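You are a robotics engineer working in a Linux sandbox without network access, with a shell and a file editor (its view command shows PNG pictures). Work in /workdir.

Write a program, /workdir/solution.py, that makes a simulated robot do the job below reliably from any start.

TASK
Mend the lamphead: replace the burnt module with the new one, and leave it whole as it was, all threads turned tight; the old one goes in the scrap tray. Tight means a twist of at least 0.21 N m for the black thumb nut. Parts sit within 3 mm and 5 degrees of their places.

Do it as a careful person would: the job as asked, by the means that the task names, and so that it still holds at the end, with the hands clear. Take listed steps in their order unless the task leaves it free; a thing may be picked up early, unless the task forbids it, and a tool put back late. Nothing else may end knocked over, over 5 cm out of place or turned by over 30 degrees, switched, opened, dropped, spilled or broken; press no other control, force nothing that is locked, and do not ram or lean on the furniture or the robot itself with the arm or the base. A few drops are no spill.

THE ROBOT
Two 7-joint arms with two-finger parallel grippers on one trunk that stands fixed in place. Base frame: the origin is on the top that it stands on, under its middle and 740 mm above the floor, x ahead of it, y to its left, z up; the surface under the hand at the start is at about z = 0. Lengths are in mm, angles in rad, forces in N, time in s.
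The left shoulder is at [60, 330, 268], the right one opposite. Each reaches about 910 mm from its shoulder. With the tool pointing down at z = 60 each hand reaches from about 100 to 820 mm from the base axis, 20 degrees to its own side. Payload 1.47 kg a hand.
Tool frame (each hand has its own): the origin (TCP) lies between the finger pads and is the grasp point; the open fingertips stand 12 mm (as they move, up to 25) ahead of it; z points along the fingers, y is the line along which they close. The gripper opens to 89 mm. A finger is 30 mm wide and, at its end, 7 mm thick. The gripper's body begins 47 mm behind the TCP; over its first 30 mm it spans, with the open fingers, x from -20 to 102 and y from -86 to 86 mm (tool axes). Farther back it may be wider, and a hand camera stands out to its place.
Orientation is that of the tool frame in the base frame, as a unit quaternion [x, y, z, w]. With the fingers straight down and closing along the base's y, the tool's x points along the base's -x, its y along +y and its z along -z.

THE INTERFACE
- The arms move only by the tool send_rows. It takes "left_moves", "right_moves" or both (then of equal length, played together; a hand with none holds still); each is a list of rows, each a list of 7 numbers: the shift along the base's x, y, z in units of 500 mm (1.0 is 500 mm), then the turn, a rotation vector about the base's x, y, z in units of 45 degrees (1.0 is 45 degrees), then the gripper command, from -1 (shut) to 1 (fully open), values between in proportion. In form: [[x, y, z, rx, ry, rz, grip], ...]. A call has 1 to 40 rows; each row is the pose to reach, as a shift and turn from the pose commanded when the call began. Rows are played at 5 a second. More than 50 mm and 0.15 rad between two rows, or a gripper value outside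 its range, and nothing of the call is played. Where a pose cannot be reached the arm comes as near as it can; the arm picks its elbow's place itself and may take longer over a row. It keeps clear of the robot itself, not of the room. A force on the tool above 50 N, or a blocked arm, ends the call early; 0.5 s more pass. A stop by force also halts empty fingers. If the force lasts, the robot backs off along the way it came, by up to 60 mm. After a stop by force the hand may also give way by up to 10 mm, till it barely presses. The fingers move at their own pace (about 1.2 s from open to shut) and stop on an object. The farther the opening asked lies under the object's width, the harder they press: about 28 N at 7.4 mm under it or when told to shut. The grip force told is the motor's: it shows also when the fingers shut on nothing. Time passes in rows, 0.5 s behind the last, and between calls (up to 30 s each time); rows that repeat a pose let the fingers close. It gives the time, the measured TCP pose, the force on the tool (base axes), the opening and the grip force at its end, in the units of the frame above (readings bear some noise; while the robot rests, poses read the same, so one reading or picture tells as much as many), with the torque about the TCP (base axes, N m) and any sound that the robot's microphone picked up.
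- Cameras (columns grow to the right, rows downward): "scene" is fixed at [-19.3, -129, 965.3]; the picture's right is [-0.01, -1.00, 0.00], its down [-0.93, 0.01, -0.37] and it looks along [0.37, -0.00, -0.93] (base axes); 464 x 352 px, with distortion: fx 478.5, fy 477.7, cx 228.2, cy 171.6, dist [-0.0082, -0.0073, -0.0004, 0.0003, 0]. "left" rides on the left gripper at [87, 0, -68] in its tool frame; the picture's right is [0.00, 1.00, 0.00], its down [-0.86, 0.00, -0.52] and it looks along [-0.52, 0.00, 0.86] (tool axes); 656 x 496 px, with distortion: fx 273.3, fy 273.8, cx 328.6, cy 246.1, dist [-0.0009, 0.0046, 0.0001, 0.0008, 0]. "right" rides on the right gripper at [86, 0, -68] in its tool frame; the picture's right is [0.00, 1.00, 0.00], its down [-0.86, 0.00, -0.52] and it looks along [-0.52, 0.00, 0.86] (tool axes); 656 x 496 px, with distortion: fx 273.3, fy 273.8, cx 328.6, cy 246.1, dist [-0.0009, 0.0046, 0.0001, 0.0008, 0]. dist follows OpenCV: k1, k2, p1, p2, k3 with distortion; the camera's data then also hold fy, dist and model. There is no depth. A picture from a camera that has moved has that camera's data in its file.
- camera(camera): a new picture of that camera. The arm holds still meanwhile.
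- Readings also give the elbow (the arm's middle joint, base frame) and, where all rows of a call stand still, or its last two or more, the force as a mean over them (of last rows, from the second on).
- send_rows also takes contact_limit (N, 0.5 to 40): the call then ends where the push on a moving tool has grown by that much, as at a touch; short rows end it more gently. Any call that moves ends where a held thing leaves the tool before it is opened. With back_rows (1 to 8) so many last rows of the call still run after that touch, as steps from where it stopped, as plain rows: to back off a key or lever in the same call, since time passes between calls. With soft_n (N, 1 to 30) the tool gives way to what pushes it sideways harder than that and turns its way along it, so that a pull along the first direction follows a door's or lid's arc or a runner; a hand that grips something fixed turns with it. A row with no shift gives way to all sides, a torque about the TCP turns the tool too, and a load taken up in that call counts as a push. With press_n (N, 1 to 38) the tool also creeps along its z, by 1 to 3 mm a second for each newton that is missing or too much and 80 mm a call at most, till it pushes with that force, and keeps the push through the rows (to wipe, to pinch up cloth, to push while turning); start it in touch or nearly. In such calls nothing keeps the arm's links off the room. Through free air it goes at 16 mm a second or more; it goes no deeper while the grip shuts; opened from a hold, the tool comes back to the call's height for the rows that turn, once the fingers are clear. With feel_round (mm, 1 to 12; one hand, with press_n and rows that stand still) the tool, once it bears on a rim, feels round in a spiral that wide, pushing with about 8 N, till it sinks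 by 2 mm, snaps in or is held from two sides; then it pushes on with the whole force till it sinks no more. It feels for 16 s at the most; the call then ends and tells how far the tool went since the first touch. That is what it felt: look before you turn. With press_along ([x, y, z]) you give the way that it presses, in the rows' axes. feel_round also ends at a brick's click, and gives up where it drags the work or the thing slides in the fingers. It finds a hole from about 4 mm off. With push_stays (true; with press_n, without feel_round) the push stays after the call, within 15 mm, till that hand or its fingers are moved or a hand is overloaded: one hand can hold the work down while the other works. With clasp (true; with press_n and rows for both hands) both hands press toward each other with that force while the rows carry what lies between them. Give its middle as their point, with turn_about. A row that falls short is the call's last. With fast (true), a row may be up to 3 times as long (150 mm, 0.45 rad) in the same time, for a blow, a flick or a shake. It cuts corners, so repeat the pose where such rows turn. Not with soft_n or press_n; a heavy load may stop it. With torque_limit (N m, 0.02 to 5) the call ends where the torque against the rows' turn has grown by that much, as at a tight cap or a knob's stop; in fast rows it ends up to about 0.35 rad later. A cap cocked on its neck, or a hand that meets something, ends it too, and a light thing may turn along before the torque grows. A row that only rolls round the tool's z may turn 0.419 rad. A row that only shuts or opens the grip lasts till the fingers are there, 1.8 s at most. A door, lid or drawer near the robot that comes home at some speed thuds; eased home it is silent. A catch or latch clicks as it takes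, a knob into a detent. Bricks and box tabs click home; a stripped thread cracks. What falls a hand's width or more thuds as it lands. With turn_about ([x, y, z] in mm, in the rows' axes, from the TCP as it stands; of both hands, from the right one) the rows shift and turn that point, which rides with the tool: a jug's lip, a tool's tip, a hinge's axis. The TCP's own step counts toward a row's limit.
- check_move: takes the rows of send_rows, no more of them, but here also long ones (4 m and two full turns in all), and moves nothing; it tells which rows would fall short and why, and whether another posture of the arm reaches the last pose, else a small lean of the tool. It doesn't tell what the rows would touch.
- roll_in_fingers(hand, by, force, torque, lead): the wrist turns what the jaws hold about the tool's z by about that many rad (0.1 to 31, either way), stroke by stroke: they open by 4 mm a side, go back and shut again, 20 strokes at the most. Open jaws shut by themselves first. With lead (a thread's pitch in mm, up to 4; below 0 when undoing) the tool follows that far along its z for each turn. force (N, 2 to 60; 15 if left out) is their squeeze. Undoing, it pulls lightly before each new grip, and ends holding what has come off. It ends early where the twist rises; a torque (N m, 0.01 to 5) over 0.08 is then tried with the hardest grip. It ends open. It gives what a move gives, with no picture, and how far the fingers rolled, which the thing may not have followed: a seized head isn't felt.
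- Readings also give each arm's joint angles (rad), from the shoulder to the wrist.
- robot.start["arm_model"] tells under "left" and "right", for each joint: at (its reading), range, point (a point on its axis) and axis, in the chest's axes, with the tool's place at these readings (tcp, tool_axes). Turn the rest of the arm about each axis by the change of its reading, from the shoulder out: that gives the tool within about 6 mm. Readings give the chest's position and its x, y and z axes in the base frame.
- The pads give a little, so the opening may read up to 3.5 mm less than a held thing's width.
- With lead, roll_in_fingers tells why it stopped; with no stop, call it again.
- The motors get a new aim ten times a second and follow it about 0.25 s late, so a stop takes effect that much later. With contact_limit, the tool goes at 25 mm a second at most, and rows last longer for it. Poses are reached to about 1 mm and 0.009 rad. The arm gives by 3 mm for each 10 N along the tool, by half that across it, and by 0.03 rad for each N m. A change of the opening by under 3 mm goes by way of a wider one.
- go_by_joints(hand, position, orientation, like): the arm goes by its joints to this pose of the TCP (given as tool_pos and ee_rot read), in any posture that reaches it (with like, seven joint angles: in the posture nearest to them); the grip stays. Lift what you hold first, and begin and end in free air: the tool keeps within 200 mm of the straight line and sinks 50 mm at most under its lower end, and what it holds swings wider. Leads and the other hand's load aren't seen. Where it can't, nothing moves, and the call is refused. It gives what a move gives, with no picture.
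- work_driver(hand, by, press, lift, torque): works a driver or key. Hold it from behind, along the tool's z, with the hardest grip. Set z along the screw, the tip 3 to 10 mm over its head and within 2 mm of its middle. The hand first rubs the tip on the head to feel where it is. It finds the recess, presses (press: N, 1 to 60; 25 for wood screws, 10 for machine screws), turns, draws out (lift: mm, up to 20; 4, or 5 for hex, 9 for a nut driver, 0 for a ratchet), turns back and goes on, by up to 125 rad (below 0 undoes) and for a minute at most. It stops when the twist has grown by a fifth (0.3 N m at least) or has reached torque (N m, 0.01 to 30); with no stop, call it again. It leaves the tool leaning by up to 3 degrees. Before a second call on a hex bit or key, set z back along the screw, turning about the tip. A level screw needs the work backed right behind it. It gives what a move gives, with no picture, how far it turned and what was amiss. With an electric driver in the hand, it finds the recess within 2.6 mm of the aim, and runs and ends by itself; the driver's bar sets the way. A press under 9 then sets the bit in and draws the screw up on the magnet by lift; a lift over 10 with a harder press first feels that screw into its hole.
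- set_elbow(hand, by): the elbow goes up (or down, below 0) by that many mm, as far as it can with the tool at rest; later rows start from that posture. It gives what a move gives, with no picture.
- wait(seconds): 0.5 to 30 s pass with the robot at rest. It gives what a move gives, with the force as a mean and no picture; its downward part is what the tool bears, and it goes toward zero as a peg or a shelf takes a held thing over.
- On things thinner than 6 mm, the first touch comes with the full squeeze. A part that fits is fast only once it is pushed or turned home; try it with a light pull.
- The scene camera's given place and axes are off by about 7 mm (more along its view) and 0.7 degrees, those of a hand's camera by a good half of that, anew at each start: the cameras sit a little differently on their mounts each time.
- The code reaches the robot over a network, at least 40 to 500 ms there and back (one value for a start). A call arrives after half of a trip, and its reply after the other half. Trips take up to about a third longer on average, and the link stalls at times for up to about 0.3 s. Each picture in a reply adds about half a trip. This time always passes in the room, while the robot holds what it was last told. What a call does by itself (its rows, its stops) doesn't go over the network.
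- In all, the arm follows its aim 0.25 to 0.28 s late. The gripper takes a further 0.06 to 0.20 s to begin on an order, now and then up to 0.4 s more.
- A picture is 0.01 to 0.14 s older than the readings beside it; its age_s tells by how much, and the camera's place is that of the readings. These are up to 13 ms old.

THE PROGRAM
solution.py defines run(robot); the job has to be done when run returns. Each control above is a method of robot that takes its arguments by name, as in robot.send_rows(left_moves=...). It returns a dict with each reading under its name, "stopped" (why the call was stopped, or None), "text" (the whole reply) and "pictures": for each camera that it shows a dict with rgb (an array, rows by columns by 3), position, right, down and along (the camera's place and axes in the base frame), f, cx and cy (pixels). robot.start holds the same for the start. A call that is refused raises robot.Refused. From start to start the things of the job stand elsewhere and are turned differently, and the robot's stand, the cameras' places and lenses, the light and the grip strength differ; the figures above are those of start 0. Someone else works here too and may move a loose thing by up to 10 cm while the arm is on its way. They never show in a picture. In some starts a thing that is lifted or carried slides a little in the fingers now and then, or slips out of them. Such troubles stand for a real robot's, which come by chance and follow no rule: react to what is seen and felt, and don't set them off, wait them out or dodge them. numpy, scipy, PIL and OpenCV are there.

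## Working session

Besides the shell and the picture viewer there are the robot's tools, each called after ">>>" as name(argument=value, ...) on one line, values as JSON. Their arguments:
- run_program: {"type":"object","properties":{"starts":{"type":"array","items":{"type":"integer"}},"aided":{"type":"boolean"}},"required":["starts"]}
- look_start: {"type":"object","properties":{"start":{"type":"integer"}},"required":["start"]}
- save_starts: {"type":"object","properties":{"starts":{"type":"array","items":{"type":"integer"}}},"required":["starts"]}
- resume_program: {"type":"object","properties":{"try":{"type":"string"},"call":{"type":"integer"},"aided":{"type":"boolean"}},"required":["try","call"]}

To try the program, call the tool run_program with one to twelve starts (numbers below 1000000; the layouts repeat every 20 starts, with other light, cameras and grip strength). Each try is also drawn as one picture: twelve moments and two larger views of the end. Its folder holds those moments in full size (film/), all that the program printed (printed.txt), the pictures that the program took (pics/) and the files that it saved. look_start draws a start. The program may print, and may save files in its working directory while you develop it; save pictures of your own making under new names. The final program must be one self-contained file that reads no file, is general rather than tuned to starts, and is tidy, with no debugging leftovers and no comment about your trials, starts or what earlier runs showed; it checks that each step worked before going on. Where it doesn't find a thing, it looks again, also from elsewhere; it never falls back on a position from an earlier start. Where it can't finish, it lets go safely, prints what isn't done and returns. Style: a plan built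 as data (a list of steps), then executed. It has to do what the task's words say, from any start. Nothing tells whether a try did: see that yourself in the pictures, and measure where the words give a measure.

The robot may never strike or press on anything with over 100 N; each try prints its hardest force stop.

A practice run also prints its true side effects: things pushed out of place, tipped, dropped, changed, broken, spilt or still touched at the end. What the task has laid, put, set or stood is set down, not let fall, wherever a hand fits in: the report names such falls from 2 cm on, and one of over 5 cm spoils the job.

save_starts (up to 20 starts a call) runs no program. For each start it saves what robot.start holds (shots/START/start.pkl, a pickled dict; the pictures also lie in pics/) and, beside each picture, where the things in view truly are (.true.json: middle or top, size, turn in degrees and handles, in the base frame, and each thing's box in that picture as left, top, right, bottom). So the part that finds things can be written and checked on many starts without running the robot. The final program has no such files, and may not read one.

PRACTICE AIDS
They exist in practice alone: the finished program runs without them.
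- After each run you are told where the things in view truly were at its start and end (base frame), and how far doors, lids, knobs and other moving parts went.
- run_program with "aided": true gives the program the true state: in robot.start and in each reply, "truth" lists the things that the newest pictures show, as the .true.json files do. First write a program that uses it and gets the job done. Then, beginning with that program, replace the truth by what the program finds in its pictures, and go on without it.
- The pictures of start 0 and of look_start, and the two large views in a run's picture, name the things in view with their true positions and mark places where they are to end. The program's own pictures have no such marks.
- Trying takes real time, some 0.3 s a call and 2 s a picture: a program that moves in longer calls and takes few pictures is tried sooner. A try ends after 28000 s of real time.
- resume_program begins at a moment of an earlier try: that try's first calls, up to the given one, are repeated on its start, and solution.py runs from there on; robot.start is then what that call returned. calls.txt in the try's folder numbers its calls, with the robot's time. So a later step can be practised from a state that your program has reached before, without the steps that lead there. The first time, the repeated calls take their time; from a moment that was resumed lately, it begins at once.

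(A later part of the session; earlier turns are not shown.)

```bash
cd /workdir; ls; ls src dev; wc -l src/*; cat src/a_geometry.py src/b_vision.py
```

```text
__pycache__
dev
final.py
pics
runs
shots
solution.py
src
start0
dev:
bare.pkl
build.sh
cal0.py
col.py
core0.py
debug.py
kin.py
lg.sh
lib0.py
lib1.py
m.png
m2.png
meas.py
mont.py
ortho.py
scenes0.png
scenes1.png
src_016
sub.py
summ.py
t1.py
t10.py
t2.py
t3.py
t4.py
t5.py
t6.py
t7.py
t8.py
t9.py
vis0.py
vt.py

src:
a_geometry.py
b_vision.py
c_arm.py
d_bench.py
e_job.py
  184 src/a_geometry.py
  255 src/b_vision.py
  179 src/c_arm.py
  174 src/d_bench.py
  643 src/e_job.py
 1435 total
"""Mend the lamphead: open it, swap the burnt module for the new one and close it again.

Lengths are in mm, angles in rad. Poses are 4x4 matrices in the base frame. A thing's frame lies in
the middle of its underside, x along its length. A hand's frame lies at the TCP, with z pointing
back along the fingers, y along the line on which they close and x away from the hand's camera.
"""
from dataclasses import dataclass, field
from itertools import cycle

import cv2
import numpy as np
from numpy import pi as PI
from numpy.linalg import inv, norm
from scipy import ndimage
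from scipy.optimize import least_squares
from scipy.spatial.transform import Rotation


class Trouble(Exception):
    """A step did not go as it should; it may be tried again."""


# ---------------------------------------------------------------- geometry

def wrap(angle, period=2 * PI):
    return (angle + period / 2) % period - period / 2


def twist(vector):
    """The pose made of a shift and a rotation vector."""
    pose = np.eye(4)
    pose[:3, 3] = vector[:3]
    pose[:3, :3] = Rotation.from_rotvec(vector[3:6]).as_matrix()
    return pose


def pitched(angle):
    return twist([0, 0, 0, 0, angle, 0])


def frame(x=0.0, y=0.0, z=0.0, yaw=0.0):
    return twist([x, y, z, 0, 0, yaw])


def yaw_of(pose):
    return np.arctan2(pose[1, 0] - pose[0, 1], pose[0, 0] + pose[1, 1])


def upright(pose, z):
    """The level pose with this one's place and heading, at the height z."""
    return frame(pose[0, 3], pose[1, 3], z, yaw_of(pose))


def raised(pose, height):
    return frame(z=height) @ pose


def gap(start, goal):
    """Shift and rotation vector, in base axes, from one pose to another."""
    turn = Rotation.from_matrix(goal[:3, :3] @ start[:3, :3].T).as_rotvec()
    return np.r_[goal[:3, 3] - start[:3, 3], turn]


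def lean_of(pose):
    """The rotation vector that is left of a pose when its heading is taken out."""
    return gap(np.eye(4), frame(yaw=-yaw_of(pose)) @ pose)[3:]


def shifted(pose, step):
    """The pose after a step as gap() gives it."""
    moved = twist(step)
    moved[:3, :3] = moved[:3, :3] @ pose[:3, :3]
    moved[:3, 3] += pose[:3, 3]
    return moved


def apart(one, other):
    return norm(one[:2, 3] - other[:2, 3])


def carry(pose, points):
    return points @ pose[:3, :3].T + pose[:3, 3]


def lattice(xs, ys, z):
    """Points of a level grid, indexed by x and y."""
    x, y = np.meshgrid(xs, ys, indexing="ij")
    return np.stack([x, y, np.full(x.shape, float(z))], -1)


def slab(back, front, half_width, z):
    """Points that cover a level rectangle, at most 12 mm apart."""
    xs = np.linspace(back, front, int((front - back) / 12) + 2)
    ys = np.linspace(-half_width, half_width, int(half_width / 6) + 2)
    return lattice(xs, ys, z).reshape(-1, 3)


# ---------------------------------------------------------------- the things

@dataclass(frozen=True)
class Shape:
    length: float
    width: float
    height: float
    tone: str = ""            # the colour measure that sets it off from its surroundings
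    symmetry: float = PI      # turn after which it looks the same; 0 for a round thing
    walls: bool = True        # whether its sides share that colour
    grip: float = 0.0         # height of the TCP over its underside when it is picked up
    holes: tuple = ()         # cut-outs: place along its length and shape
    mark: "Shape" = None      # a feature in its middle that shows better than its outline
    slope: float = np.inf     # how steeply it rises from its front edge

    @property
    def is_plate(self):
        return self.length > 3 * self.width

    def depth(self, x, y):
        """How far points lie outside its outline (below 0: inside)."""
        if not self.symmetry:
            return np.hypot(x, y) - self.width / 2
        return np.maximum(abs(x) - self.length / 2, abs(y) - self.width / 2)

    def solid(self, x, y):
        return np.all([self.depth(x, y) < 0] + [hole.depth(x - place, y) > 0 for place, hole in self.holes], 0)

    def outline(self):
        """Points on the edge of its top and their outward normals."""
        if not self.symmetry:
            normals = np.array([(np.cos(a), np.sin(a), 0) for a in np.arange(32) * PI / 16])
            return normals * self.width / 2 + (0, 0, self.height), normals
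        x, y, z = self.length / 2, self.width / 2, self.height
        along = np.linspace(2 - x, x - 2, max(18, int(x / 1.5)))
        across = np.linspace(1.5 - y, y - 1.5, int(y / 0.85))
        pairs = [[(a, s * y, z), (0, s, 0)] for a in along for s in (-1, 1)]
        pairs += [[(s * x, a, z), (s, 0, 0)] for a in across for s in (-1, 1)]
        return np.array(pairs).transpose(1, 0, 2)

    def turns(self):
        """The turns about its upright axis that leave it as it is, the smallest first."""
        step = self.symmetry or PI / 6
        return sorted(wrap(np.arange(0, 2 * PI - 0.01, step)), key=abs)


def disc(diameter, height=0, tone="", **more):
    return Shape(diameter, diameter, height, tone, symmetry=0, **more)


STUDS = (-80.0, 80.0)         # places along the lamphead
NESTS = (-44.0, 0.0, 44.0)
STUD_TOP = 104.0
NUT_FREE = 102.0              # a nut's underside when it has been drawn off the thread
NEST_FLOOR = 45.0
TRAY_FLOOR = 4.0
THREAD_PITCH = 1.25
UNDERCUT = 10.0               # how much deeper a plate is gripped where there is room under it
TIGHT = 0.3                   # N m at the wrist, safely over the 0.21 asked for

NUT = disc(30, 18, "dark", grip=27.5, mark=disc(9.6, 18, "hollow", walls=False))
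HOOD = Shape(192, 56, 11, "purple", grip=22.5, holes=((0, Shape(124, 34, 0)),))
LENS = Shape(184, 50, 9, "glass", grip=23.3)
REFLECTOR = Shape(184, 44, 12, "metal", walls=False, grip=24.2, holes=tuple((x, disc(29)) for x in NESTS))
MODULE = Shape(32, 32, 12, "white", symmetry=PI / 2, walls=False, grip=28.0)
BURNT = Shape(32, 32, 12, "dark", symmetry=PI / 2, grip=28.0)
ON_EDGE = Shape(12, 32, 32, "odd", grip=34.0)       # a toppled module; its top faces along x
FACE_DOWN = Shape(32, 32, 12, "copper", symmetry=PI / 2, grip=26.5)
TRAY = Shape(130, 100, 30, "red")
LEAFLET = Shape(424, 196, 270, slope=2.0)
WALL = Shape(1000, 3000, 900)
LAMP_BODY = [(0, Shape(244, 84, 12)), (0, Shape(214, 56, 58))] + [(x, disc(10, STUD_TOP)) for x in STUDS]
ROBOT_BODY = [((60, 330), 63), ((60, -330), 63), ((0, 0), 75)]      # middles and radii of its columns


@dataclass(eq=False)
class Thing:
    name: str
    shape: Shape
    seat: tuple = None        # where it belongs: place along the lamphead and height
    place: str = "lamp"       # "lamp", "hand", "table", "tray" or "lost"
    pose: np.ndarray = None   # where it was last known to be
    guises: tuple = ()        # the shapes that it can show, the upright one first

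    def __post_init__(self):
        self.guises = (self.shape, *self.guises)


# ---------------------------------------------------------------- seeing

def camera_pose(picture):
    u, _, vt = np.linalg.svd(np.array([picture["right"], picture["down"], picture["along"]], float).T)
    pose = frame(*picture["position"])
    pose[:3, :3] = u @ vt
    return pose


def fingertip(opening):
    """How far the fingertips stand ahead of the TCP."""
    return np.interp(opening, [20, 32, 44, 50, 56, 70, 89], [25.2, 25, 24, 23.1, 22.2, 19, 12])


@dataclass
class Camera:
    """A hand's camera: its stated seat on the hand, that seat's error and the table's colour in it."""
    seat: np.ndarray
    error: np.ndarray = field(default_factory=lambda: np.eye(4))
    table: np.ndarray = None
    doubt: float = 3.0        # mm by which it may still be off

    def learn_table(self, views):
        ground = lattice(np.arange(120, 420, 6), np.arange(-600, 600, 6), 0).reshape(-1, 3)
        colours = np.concatenate([np.stack([view.sample(hue, ground) for hue in view.hues], 1)
                                  [view.sample(view.clear, ground) > 0.99] for view in views])
        self.table = np.median(colours, 0)
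        for _ in range(3):
            self.table = np.median(colours[abs(colours - self.table).max(1) < 0.06], 0)


class View:
    """One picture of a hand's camera, with its geometry and its colour measures."""

    def __init__(self, camera, picture, hand, opening):
        self.camera, self.hand = camera, hand
        self.focal = np.array([picture["f"], picture.get("fy", picture["f"])])
        self.centre = np.array([picture["cx"], picture["cy"]])
        self.distortion = picture.get("dist", np.zeros(5))
        self.rgb = picture["rgb"].astype(np.float32)
        red, green, blue = np.log(cv2.GaussianBlur(self.rgb, (0, 0), 1.0) + 6).transpose(2, 0, 1)
        self.hues = (red - blue, red - 2 * green + blue)
        self.light = green
        self.clear = self.past_gripper(opening)
        self.measures = {}

    @property
    def pose(self):
        return self.hand @ self.camera.seat @ self.camera.error

    def project(self, points):
        """Pixels of points; those far outside the field of view land far outside the picture."""
        local = carry(inv(self.pose), points)
        flat = np.clip(local[..., :2] / np.maximum(local[..., 2:], 1.0), -2.5, 2.5)
        x, y = flat[..., 0], flat[..., 1]
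        k1, k2, p1, p2, k3 = self.distortion
        r2 = x * x + y * y
        gain = 1 + r2 * (k1 + r2 * (k2 + r2 * k3))
        bent = np.stack([x * gain + 2 * p1 * x * y + p2 * (r2 + 2 * x * x),
                         y * gain + p1 * (r2 + 2 * y * y) + 2 * p2 * x * y], -1)
        return bent * self.focal + self.centre

    def sample(self, image, points):
        return pixels(image, self.project(points))

    def past_gripper(self, opening):
        """1 where the gripper does not hide the room."""
        mask = np.zeros(self.light.shape, np.float32)
        mask[5:int(0.91 * len(mask)), 5:-5] = 1
        inner, tip = opening / 2, fingertip(opening) + 1.5
        finger = [(inner, -tip), (inner + 9, -tip), (inner, 22), (inner + 25, 22)]
        linkage = [(inner + 4, 17), (inner + 24, 17), (inner + 44, 50), (8, 62)]
        for side in (-1, 1):
            for section in (finger, linkage):
                corners = np.array([(x, side * y, z) for x in (-16, 16) for y, z in section])
                outline = np.rint(self.project(carry(self.hand, corners))).astype(np.int32)
                cv2.fillConvexPoly(mask, cv2.convexHull(outline), 0)
        return mask

    def measure(self, name):
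        """A picture that is near 0 on the bare table and near 1 on things of the named colour."""
        if not self.measures:
            cool, tint = self.camera.table[0] - self.hues[0], self.hues[1] - self.camera.table[1]
            odd = np.hypot(cool, 0.7 * tint)
            plain = (odd < 0.05) & (self.clear > 0)
            level = np.median(self.light[plain] if plain.sum() > 500 else self.light)
            light = self.light - level
            red, green, blue = (self.rgb / np.exp(level)).transpose(2, 0, 1)
            warmth = np.exp(self.camera.table[0] / 2)
            self.measures = {
                "table": ((odd < 0.055) & (light > -0.8)).astype(np.float32),
                "purple": (blue - green + 0.15) / 0.75,
                "odd": np.minimum(odd / 0.18, 1.2),
                "red": -cool / 0.9,
                "copper": np.clip(-cool / 0.4, -0.5, 1.2),
                "glass": np.clip(cool / 0.09, -0.5, 1.0),
                "metal": np.clip(cool / 0.32, -0.5, 1.0),
                "white": np.clip(np.minimum(light / 0.35, odd / 0.12), -0.3, 1.2),
                "hollow": -light / 1.2,
                "dark": 1.15 - (red - 0.5 * blue) / (warmth - 0.5 / warmth) * 1.3,
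            }
        return self.measures[name]


def pixels(image, places):
    return ndimage.map_coordinates(image, [places[..., 1], places[..., 0]], order=1, cval=0.0)


def overhead(view, name, points):
    """A colour measure at these points, from 0 to 1, and whether the view shows them."""
    places = view.project(points)
    return np.clip(2.5 * pixels(view.measure(name), places) - 0.75, 0, 1), pixels(view.clear, places) > 0.99


def best_match(picture, points, template, size, yaws):
    """The pose in an overhead picture that suits a template (x, y -> weights) best, and its score."""
    cell = points[1, 0, 0] - points[0, 0, 0]
    span = np.arange(-int(size / cell), int(size / cell) + 1) * cell
    scores = []
    for yaw in yaws:
        local = carry(frame(yaw=-yaw), lattice(span, span, 0))
        weights = template(local[..., 0], local[..., 1]).astype(np.float32)
        response = cv2.filter2D(picture.astype(np.float32), -1, weights, borderType=cv2.BORDER_CONSTANT)
        place = np.unravel_index(response.argmax(), response.shape)
        scores.append((response[place], *points[place][:2], yaw))
    score, x, y, yaw = max(scores)
    return frame(x, y, 0, yaw), score


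def search(views, shape, around, reach, screened=None):
    """The likeliest pose of a thing that lies level at the height of `around`, and a score up to 1.

    screened(eye, points) tells which points lie under or behind other things.
    """
    size = np.hypot(shape.length, shape.width) / 2 + 12
    cell = 2.0 if reach < 300 else 3.0
    span = np.arange(-reach - size, reach + size, cell)
    floor = around[2, 3]
    points = lattice(around[0, 3] + span, around[1, 3] + span, floor + shape.height * (0.6 if shape.walls else 1))
    total, weight = 0.003, 0.01
    for view in views:
        value, seen = overhead(view, shape.tone, points)
        if screened:
            seen &= ~screened(view.pose[:3, 3], points)
        sharpness = seen * (300 / norm(points - view.pose[:3, 3], axis=-1)) ** 2
        total, weight = total + value * sharpness, weight + sharpness

    def template(x, y):
        inside = shape.solid(x, y)
        outside = (shape.depth(x, y) < 11) & ~ndimage.binary_dilation(inside, iterations=1 + shape.walls)
        return inside / inside.sum() - outside / outside.sum()

    step = 8 / size if shape.symmetry else PI
    yaws = yaw_of(around) + np.arange(-0.5, 0.5, step / (shape.symmetry or PI)) * shape.symmetry
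    pose, score = best_match(total / weight, points, template, size, yaws)
    return raised(pose, floor), score


def edges(view, shape, pose, reach):
    """Look across the outline for its edges: model points, pixels found, their normals, points in view."""
    points, normals = shape.outline()
    if shape.walls:
        facing = ((carry(inv(pose), view.pose[:3, 3]) - points) * normals).sum(1) > 0
        points[facing, 2] = 0
    places = view.project(carry(pose, points))
    along = view.project(carry(pose, points + 0.1 * np.cross((0, 0, 1), normals))) - places
    along /= norm(along, axis=1, keepdims=True) + 1e-9
    across = along[:, ::-1] * (1, -1)
    across *= np.sign(((view.project(carry(pose, points + 0.1 * normals)) - places) * across).sum(1))[:, None]
    offsets = np.arange(-reach - 2, reach + 2.1, 0.5)
    lines = places[:, None] + offsets[:, None] * across[:, None]
    profile = sum(pixels(view.measure(shape.tone), lines + k * along[:, None]) for k in (-1.5, 0, 1.5)) / 3
    fall = -2 * ndimage.gaussian_filter1d(profile, 1.6, axis=1, order=1, mode="nearest")
    peak = np.clip((fall * np.exp(-0.5 * (offsets / (1.3 * reach)) ** 2)).argmax(1), 1, len(offsets) - 2)
    before, top, after = (fall[np.arange(len(points)), peak + k] for k in (-1, 0, 1))
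    offset = offsets[peak] + 0.5 * np.clip(0.5 * (before - after) / np.minimum(before - 2 * top + after, -1e-6), -1, 1)
    found = places + offset[:, None] * across
    visible = (pixels(view.clear, found - 2.5 * across) > 0.99) & (pixels(view.clear, places - 2.5 * across) > 0.99)
    if shape.tone in ("glass", "metal"):
        visible &= sum(pixels(view.measure("table"), found + k * across) for k in (3, 4.5, 6)) > 1.5
    good = visible & (top > 0.05) & (abs(offset) < reach)
    return points[good], found[good], across[good], visible.sum()


def refine(views, shape, pose, spread, reach=10, calibrate=False):
    """Fit a thing's outline to its edges; spread is how far each of its six freedoms is in doubt.

    With calibrate, the error of the camera's seat is fitted as well. Gives the pose and the share
    of the outline in view that lies on an edge.
    """
    camera, shape = views[0].camera, shape.mark or shape
    error = camera.error
    spread = np.r_[spread, 0.5, [3, 3, 3, 0.01, 0.01, 0.01] if calibrate else []]
    state = np.zeros(len(spread))

    def misfits(state):
        change = state * spread
        if calibrate:
            camera.error = error @ twist(change[7:])
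        moved = pose @ twist(change[:6])
        return np.concatenate([((view.project(carry(moved, points)) - found) * across).sum(1) + change[6]
                               for view, (points, found, across, _) in zip(views, seen)])

    for width in (reach, 0.7 * reach, 0.4 * reach, 3, 3):
        seen = [edges(view, shape, pose @ twist((state * spread)[:6]), max(width, 3)) for view in views]
        scale = max(0.5, width / 5)
        state = least_squares(lambda s: np.r_[np.arcsinh(misfits(s) / scale) * 0.7, s], state, method="lm").x
    support = (abs(misfits(state)) < 1.3).sum() / max(25, sum(count for *_, count in seen))
    return pose @ twist((state * spread)[:6]), support


def refine_level(views, shape, pose, reach=10, calibrate=False):
    """The same for a thing that lies level on a floor of known height."""
    doubt = 0.01 if calibrate else views[0].camera.doubt
    fitted, support = refine(views, shape, pose, (8, 8, doubt, 1e-5, 1e-5, 0.2 if shape.symmetry else 1e-5), reach, calibrate)
    return upright(fitted, pose[2, 3]), support


def lies_flat(pose):
    return abs(pose[2, 3]) < 2.5 and norm(lean_of(pose)) < 0.045


def refine_resting(views, shape, pose):
    """The same for a thing that may lean on something or lie on top of it."""
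    tilt = 0.15 if shape.is_plate else 1e-5
    for reach in (20, 10):
        pose, support = refine(views, shape, pose, (10, 10, 12, tilt, tilt, 0.2 if shape.symmetry else 1e-5), reach)
    if lies_flat(raised(pose, -np.clip(pose[2, 3], -views[0].camera.doubt, views[0].camera.doubt))):
        return refine_level(views, shape, upright(pose, 0))
    return pose, support


def facing_top(views, pose):
    """The pose of a module on its edge, turned so that x points out of its top and not out of its copper back."""
    vote = 0
    for view in views:
        eye = carry(inv(pose), view.pose[:3, 3])
        face = [(np.copysign(ON_EDGE.length / 2, eye[0]), y, z) for y in (-9, 0, 9) for z in (8, 16, 24)]
        vote += eye[0] / norm(eye) * (0.5 - np.median(view.sample(view.measure("red"), carry(pose, np.array(face)))))
    return pose if vote > 0 else pose @ frame(yaw=PI)


def find_leaflet(points, bare):
    """The leaflet's pose, from the straight foot and the two ends of what hides the table."""
    def template(x, y):
        half = LEAFLET.length / 2
        foot = (abs(x) < half) & (y > 0) & (y < 40)
        front = (abs(x) < half) & (y < 0) & (y > -20)
        ends = (abs(x) > half) & (abs(x) < half + 40) & (y > 0) & (y < 40)
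        return foot / foot.sum() - 0.5 * front / front.sum() - 0.5 * ends / ends.sum()

    pose, score = best_match(~bare, points, template, LEAFLET.length / 2 + 50, np.radians(np.arange(-150, -29, 2)))
    return pose @ frame(y=LEAFLET.width / 2), score
```

```bash
cd /workdir; cat src/c_arm.py src/d_bench.py
```

```text
# ---------------------------------------------------------------- moving

def gripper_points(opening):
    """Points on the underside of the gripper, its camera and the wrist, in the hand's frame."""
    inner, tip = opening / 2, fingertip(opening)
    profile = ((0, -tip), (8, -tip), (15, 0), (28, 18), (35, 33))
    fingers = [(x, side * (inner + y), z) for x in (-15, 0, 15) for side in (-1, 1) for y, z in profile]
    return np.r_[fingers, slab(-20, 20, inner + 42, 47), slab(-104, -20, 25, 47),
                 slab(-110, 45, 75, 77), slab(-80, 80, 80, 170)]


class Arm:
    def __init__(self, robot, name):
        self.robot, self.name, self.reply = robot, name, robot.start
        self.side = 1 if name == "left" else -1
        self.shoulder = frame(60, 330 * self.side)
        self.parking = frame(330, 600 * self.side, 380, -self.side * PI / 2)
        self.camera = Camera(inv(self.pose) @ camera_pose(robot.start["pictures"][name]))
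        self.grip = 1.0
        self.load = None      # the thing that it holds
        self.hold = None      # and that thing's pose in the hand

    def read(self, key):
        return np.array(self.reply[f"{self.name}_{key}"], float)

    @property
    def pose(self):
        pose = frame(*self.read("tool_pos"))
        pose[:3, :3] = Rotation.from_quat(self.read("ee_rot")).as_matrix() * (-1, 1, -1)
        return pose

    @property
    def opening(self):
        return float(self.read("opening"))

    @property
    def elbow_sags(self):
        return self.read("elbow")[2] < 470

    def look(self):
        return View(self.camera, self.robot.camera(camera=self.name)["pictures"][self.name], self.pose, self.opening)

    def bearing(self, pose):
        x, y = (pose - self.shoulder)[:2, 3]
        return np.arctan2(y, x)

    def winding(self, pose):
        """How far the wrist is wound at a pose: 0 with the camera away from the shoulder."""
        return wrap(self.bearing(pose) - yaw_of(pose) + PI)

    def wound(self, pose, winding):
        """The upright hand at this place with the wrist wound so far."""
        return frame(*pose[:3, 3], self.bearing(pose) + PI - winding)

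    def turn_to(self, goal):
        """The turn about the upright that leads to the goal without passing the wrist's end."""
        here, joint = self.pose, -self.side * self.read("joint angles")[6]
        winding = joint + wrap(self.winding(here) - joint)
        return wrap(self.bearing(goal) - self.bearing(here)) + winding - self.winding(goal)

    def handy(self, poses):
        """Those of the poses that the wrist allows, the handiest first."""
        poses = [pose for pose in poses if abs(self.winding(pose)) < 2.75 and apart(pose, self.shoulder) < 780]
        return sorted(poses, key=lambda pose: abs(self.winding(pose)) + 0.3 * abs(self.turn_to(pose)))

    def rows(self, start, poses):
        rows, turn = [], np.zeros(3)
        for pose in poses:
            shift, short = np.split(gap(start, pose), 2)
            long = short * (1 - 2 * PI / (norm(short) + 1e-9))
            turn = long if norm(long - turn) < norm(short - turn) and norm(turn) > 1 else short
            rows.append([*(shift / 500).tolist(), *(turn / (PI / 4)).tolist(), self.grip])
        return {f"{self.name}_moves": rows}

    def can_follow(self, poses):
        try:
            return "fall short" not in self.robot.check_move(**self.rows(self.pose, poses))["text"]
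        except self.robot.Refused:
            return False

    def move(self, *waypoints, step=30.0, **limits):
        """Go through the waypoints; gives why the move was stopped, if it was."""
        poses = [self.pose]
        for goal in waypoints:
            start, way = poses[-1], gap(poses[-1], goal)
            count = int(max(norm(way[:3]) / step, norm(way[3:]) / 0.14)) + 1
            poses += [shifted(start, way * (i + 1) / count) for i in range(count)]
        poses.append(poses[-1])
        for first in range(0, len(poses) - 1, 21):
            self.reply = self.robot.send_rows(**self.rows(poses[first], poses[first + 1:first + 22]), **limits)
            self.check_load()
            if self.reply["stopped"]:
                return self.reply["stopped"]
            miss = gap(self.pose, poses[first:first + 22][-1])
            if norm(miss[:3]) > 10 or norm(miss[3:]) > 0.1:
                raise Trouble(f"the {self.name} hand fell short of its goal")
        return None

    def go(self, *waypoints, **manner):
        """A move through free air."""
        stopped = self.move(*waypoints, **manner)
        if stopped:
            raise Trouble(f"the {self.name} hand was stopped: {stopped}")

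    def go_by_joints(self, goal):
        """Swing to a pose in free air, back into a posture like the first."""
        turn = Rotation.from_matrix(goal[:3, :3] * (-1, 1, -1))
        self.reply = self.robot.go_by_joints(hand=self.name, position=goal[:3, 3].tolist(), orientation=turn.as_quat().tolist(),
                                             like=[*self.robot.start[f"{self.name}_joint angles"][:6], 0.0])

    def settle(self, goal, tolerance=0.35):
        """Go to a pose close by, and correct until the readings agree with it."""
        for gain in (1.0, 0.8, 0.8, 0.7, 0.7, 0.6):
            miss = gap(self.pose, goal)
            if norm(miss * (1, 1, 0.4, 30, 60, 90)) < tolerance * 1.4:
                return
            self.go(shifted(self.pose, miss * gain), step=12)

    def feel_to(self, goal, limit, step=4.0):
        """Move slowly toward a pose; tells whether a touch ended the move."""
        return bool(self.move(goal, step=step, contact_limit=limit))

    def lift(self, height):
        """Draw the hand straight up, easing past whatever rubs."""
        top = self.pose[2, 3] + height
        for _ in range(4):
            if not self.feel_to(raised(self.pose, top - self.pose[2, 3]), 14, step=5):
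                return
        raise Trouble(f"the {self.name} hand is caught and cannot rise")

    def spread(self, opening):
        """Ask for an opening; the fingers follow during the next move."""
        self.grip = float(np.clip(opening / 44.5 - 1, -1, 1))

    def set_fingers(self, opening):
        self.spread(opening)
        self.reply = self.robot.send_rows(**self.rows(self.pose, [self.pose] * 3))

    def close_on(self, thing):
        self.set_fingers(0)
        if abs(self.opening - thing.shape.width + 0.5) > 3:
            found, thing.place = self.opening, "lost"
            self.set_fingers(thing.shape.width + 16)
            raise Trouble(f"the fingers shut to {found:.0f} mm, not on the {thing.name}")
        self.take_up(thing)

    def take_up(self, thing):
        """Note that the thing is held; the pads have centred it and turned it square to them."""
        hold = inv(self.pose) @ thing.pose
        square = wrap(yaw_of(hold), thing.shape.symmetry) if thing.shape.symmetry else 0
        self.hold = frame(yaw=-square) @ hold
        self.hold[1, 3] = 0
        self.load, thing.place = thing, "hand"

    def release(self, place):
        thing, self.load = self.load, None
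        thing.place, thing.pose = place, self.pose @ self.hold
        self.set_fingers(thing.shape.width + 14)

    def check_load(self):
        thing = self.load
        if thing:
            thing.pose = self.pose @ self.hold
            if self.opening < thing.shape.width - 5:
                self.load, thing.place = None, "lost"
                raise Trouble(f"the {thing.name} slipped out of the fingers")

    def roll(self, by, torque):
        """Turn a nut along its thread; gives how far the fingers rolled and why they stopped."""
        self.reply = self.robot.roll_in_fingers(hand=self.name, by=by, force=15, torque=torque,
                                                lead=float(np.copysign(THREAD_PITCH, by)))
        self.spread(self.opening if self.opening > NUT.width + 4 else 0)
        return abs(self.reply.get("fingers rolled", 0)), self.reply["stopped"] or ""

    def raise_elbow(self):
        self.reply = self.robot.set_elbow(hand=self.name, by=300)
        self.check_load()



# ---------------------------------------------------------------- the bench

CELL = 5.0
GROUND = lattice(np.arange(0, 800, CELL), np.arange(-800, 800, CELL), 0)
HOVER = 42.0                  # height over a grasp from which the hand takes its last look
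REST = Shape(190, 80, 0)      # the room kept for a plate that lies across the two nuts
FOLDED = 220.0                # a low hand nearer to its shoulder than this folds the elbow to its end
LOW = 36.0                    # height at which things are carried over the bare table


def read_map(cells, points):
    """What a map over GROUND says at these points."""
    places = np.moveaxis((points - GROUND[0, 0])[..., :2] / CELL, -1, 0)
    return ndimage.map_coordinates(cells.astype(float), places, order=1)


def off_robot(points):
    """How far points lie from the robot's columns."""
    return np.min([norm(points[..., :2] - middle, axis=-1) - radius for middle, radius in ROBOT_BODY], 0)


def footprint(shape):
    return slab(-shape.length / 2, shape.length / 2, shape.width / 2, 0)


class Bench:
    """What is known of the table and of all that stands on it."""

    def __init__(self):
        self.things = {thing.name: thing for thing in (
            Thing("first nut", NUT, (STUDS[0], 90.0)),
            Thing("second nut", NUT, (STUDS[1], 90.0)),
            Thing("hood", HOOD, (0.0, 79.0)),
            Thing("lens plate", LENS, (0.0, 70.0)),
            Thing("reflector", REFLECTOR, (0.0, 58.0)),
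            Thing("burnt module", BURNT, guises=(ON_EDGE, FACE_DOWN)),
            Thing("new module", MODULE, place="table", guises=(ON_EDGE, FACE_DOWN)),
            Thing("scrap tray", TRAY, place="table"))}
        self.nuts = [self.things["first nut"], self.things["second nut"]]
        self.lamp = None
        self.rest = None      # where the nuts are laid, as far apart as on the lamphead
        self.fixtures = []    # poses and shapes of the wall and the leaflet
        self.bare = np.ones(GROUND.shape[:2], bool)      # where there is table, with nothing unknown on it

    def seat(self, thing):
        return self.lamp @ frame(thing.seat[0], 0, thing.seat[1])

    def rest_for(self, nut):
        return self.rest @ frame(nut.seat[0])

    def set_lamp(self, hood):
        self.lamp = upright(hood, 0)
        for thing in self.things.values():
            if thing.seat and thing.place == "lamp":
                thing.pose = self.seat(thing)

    def bodies(self, skip):
        yield from self.fixtures
        if self.lamp is not None:
            yield from ((self.lamp @ frame(x), shape) for x, shape in LAMP_BODY)
        for thing in self.things.values():
            if thing.pose is not None and thing.place not in ("hand", "lost") and thing not in skip:
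                yield thing.pose, thing.shape

    def heights(self, points, margin, skip=()):
        """The height of what stands within the margin of each point."""
        top = np.zeros(points.shape[:-1])
        for pose, shape in self.bodies(skip):
            x, y, _ = np.moveaxis(carry(inv(upright(pose, 0)), points), -1, 0)
            height = np.minimum(shape.height, shape.slope * np.maximum(y + shape.width / 2 + margin, 0.01))
            height += pose[2, 3] + pose[2, 0] * x + pose[2, 1] * y
            top = np.maximum(top, np.where(shape.depth(x, y) < margin, height, 0))
        return top

    def screen(self, skip):
        """A test for points that lie off the table, under other things, or behind them as seen from an eye."""
        def screened(eye, points):
            hidden = (self.heights(points, 4, skip) > max(points[0, 0, 2] - 12, 0)) | (read_map(self.bare, points) < 0.5)
            for z in (25, 40, 55, 75, 100, 150, 220):
                if points[0, 0, 2] < z < eye[2]:
                    hidden |= self.heights(points + (eye - points) * (z - points[..., 2:]) / (eye[2] - points[..., 2:]), 3, skip) > z
            return hidden
        return screened

    def is_clear(self, hand, opening, skip):
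        """Whether the gripper keeps off everything at this pose."""
        points = carry(hand, gripper_points(opening))
        tops = self.heights(points, 4, skip)
        return np.all(points[:, 2] > np.where(tops > 0, tops + 4, 0))

    def routes(self, arm, goal):
        """Ways to the goal, or to a place over it, that pass over everything: (effort, waypoints), the least first.

        The effort is the length of the way, counted many times over where it has to be high.
        """
        here, turn = arm.pose, arm.turn_to(goal)
        terrain = np.maximum(self.heights(GROUND, 14) + 18, LOW)
        load = carry(arm.hold, footprint(arm.load.shape)) if arm.load else np.zeros((0, 3))
        body = np.r_[load, gripper_points(arm.opening if arm.load else max(arm.opening, 44.5 * (arm.grip + 1)))]

        def route(bow, lead):
            count = int(np.clip(max((apart(here, goal) + 2 * norm(bow)) / 22, abs(turn) / 0.11), 1, 34))
            shares = np.linspace(0, 1, count + 1)
            bulge = np.sin(PI * shares)
            places = here[:2, 3] + np.outer(shares, (goal - here)[:2, 3]) + np.outer(bulge, bow)
            yaws = yaw_of(here) + turn * (shares + lead * bulge)
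            leans = np.outer(1 - shares, lean_of(here)) + np.outer(shares, lean_of(goal))
            poses = [frame(*place, 0, yaw) @ twist([0, 0, 0, *lean]) for place, yaw, lean in zip(places, yaws, leans)]
            points = np.array([carry(pose, body) for pose in poses])
            needs = (np.maximum(read_map(terrain, points), LOW) - points[..., 2]).max(1)
            folded = np.sqrt(np.maximum(FOLDED ** 2 - ((places - arm.shoulder[:2, 3]) ** 2).sum(1), 0))
            needs[1:-1] = np.maximum(needs, folded + 20)[1:-1]
            line = np.linspace(here[2, 3], goal[2, 3], count + 1)
            zs = np.maximum(ndimage.maximum_filter1d(needs, 3), line.min() if arm.load else line)
            zs[0], zs[-1] = max(zs[0], line[0]), max(zs[-1], line[-1])
            zs = np.minimum(np.maximum.accumulate(zs), np.maximum.accumulate(zs[::-1])[::-1])
            if zs.max() > max(400, line.max()) or np.any(off_robot(points[1:, :len(load)]) < 10):
                return np.inf, []
            effort = (norm(np.diff(places, axis=0), axis=1) + 30 * abs(np.diff(yaws))) @ (zs * needs)[1:] / 60 ** 2
            return effort, [raised(pose, z) for pose, z in zip(poses, zs)] + [raised(poses[-1], max(needs[-1], line[-1]))]

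        bows = [(0, 0), (70, 0), (150, 0)] + [(-70, 0), (0, 90), (0, -90)] * bool(arm.load)
        found = [min((route(bow, lead) for lead in (0, 0.3, -0.3)), key=lambda way: way[0]) for bow in bows]
        return sorted((way for way in found if way[1]), key=lambda way: way[0])

    def places(self, thing, arm, taker, heading):
        """Free places for a thing, with the hand turned so far from it, and what speaks against each: the best first."""
        shape = thing.shape
        free = self.bare & (self.heights(GROUND, 4) == 0)
        if self.rest is not None:
            free &= REST.depth(*np.moveaxis(carry(inv(self.rest), GROUND), -1, 0)[:2]) > 0
        room = ndimage.distance_transform_edt(np.pad(free, 1))[1:-1, 1:-1] * CELL
        room = np.minimum(room, off_robot(GROUND) - 30)
        middles = GROUND[::4, ::4].reshape(-1, 3)
        cost = np.zeros(len(middles))
        for user in {arm, taker}:
            cost += 4 * np.maximum(abs(norm(middles - user.shoulder[:3, 3], axis=1) - 410) - 120, 0)
            cost += 4 * np.maximum(300 - norm(middles - user.shoulder[:3, 3] * (1, -1, 1), axis=1), 0)
        bearings = np.arctan2(*(middles - arm.shoulder[:3, 3]).T[1::-1])
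        distance = norm(middles[:, :2] - thing.pose[:2, 3], axis=1)
        choices = []
        for yaw in np.arange(12) * PI / 6:
            spine = carry(frame(yaw=yaw), lattice(np.linspace(-0.5, 0.5, 7) * (shape.length - shape.width), [0], 0))
            around = read_map(room, middles + spine).min(0) - shape.width / 2
            winding = abs(wrap(bearings - yaw - heading + PI))
            total = cost - 3 * np.minimum(around, 55) + 15 * winding
            guess = total + distance + 30 * abs(wrap(yaw - yaw_of(thing.pose), shape.symmetry or 2 * PI))
            choices += [(guess[i], total[i], i, yaw) for i in np.flatnonzero((around > 32) & (winding < 2.2))]
        offered = []
        for _, total, i, yaw in sorted(choices):
            pose = frame(*middles[i], yaw)
            if all(apart(pose, other) > 45 for _, other in offered):
                if self.is_clear(pose @ frame(z=shape.grip, yaw=heading), shape.width + 30, [thing]):
                    offered.append((total, pose))
            if len(offered) == 14:
                break
        return offered

    def spots(self, arm, taker):
        """Poses of the hand that set its load down where the taker can get at it again, the best first."""
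        thing, rated = arm.load, []
        for cost, place in self.places(thing, arm, taker, -yaw_of(arm.hold)):
            hands = [place @ frame(yaw=turn) @ inv(arm.hold) for turn in thing.shape.turns()[:1 + thing.shape.is_plate]]
            for hand in arm.handy(hands):
                ways = self.routes(arm, raised(hand, 20))
                if ways and self.is_clear(raised(hand, UNDERCUT + 3), thing.shape.width + 14, [thing]):
                    rated.append((cost + ways[0][0], hand))
        return [hand for _, hand in sorted(rated, key=lambda rating: rating[0])]

    def block(self, pose, shape):
        """Keep this part of the table out of use."""
        self.fixtures.append((upright(pose, 0), shape))
```

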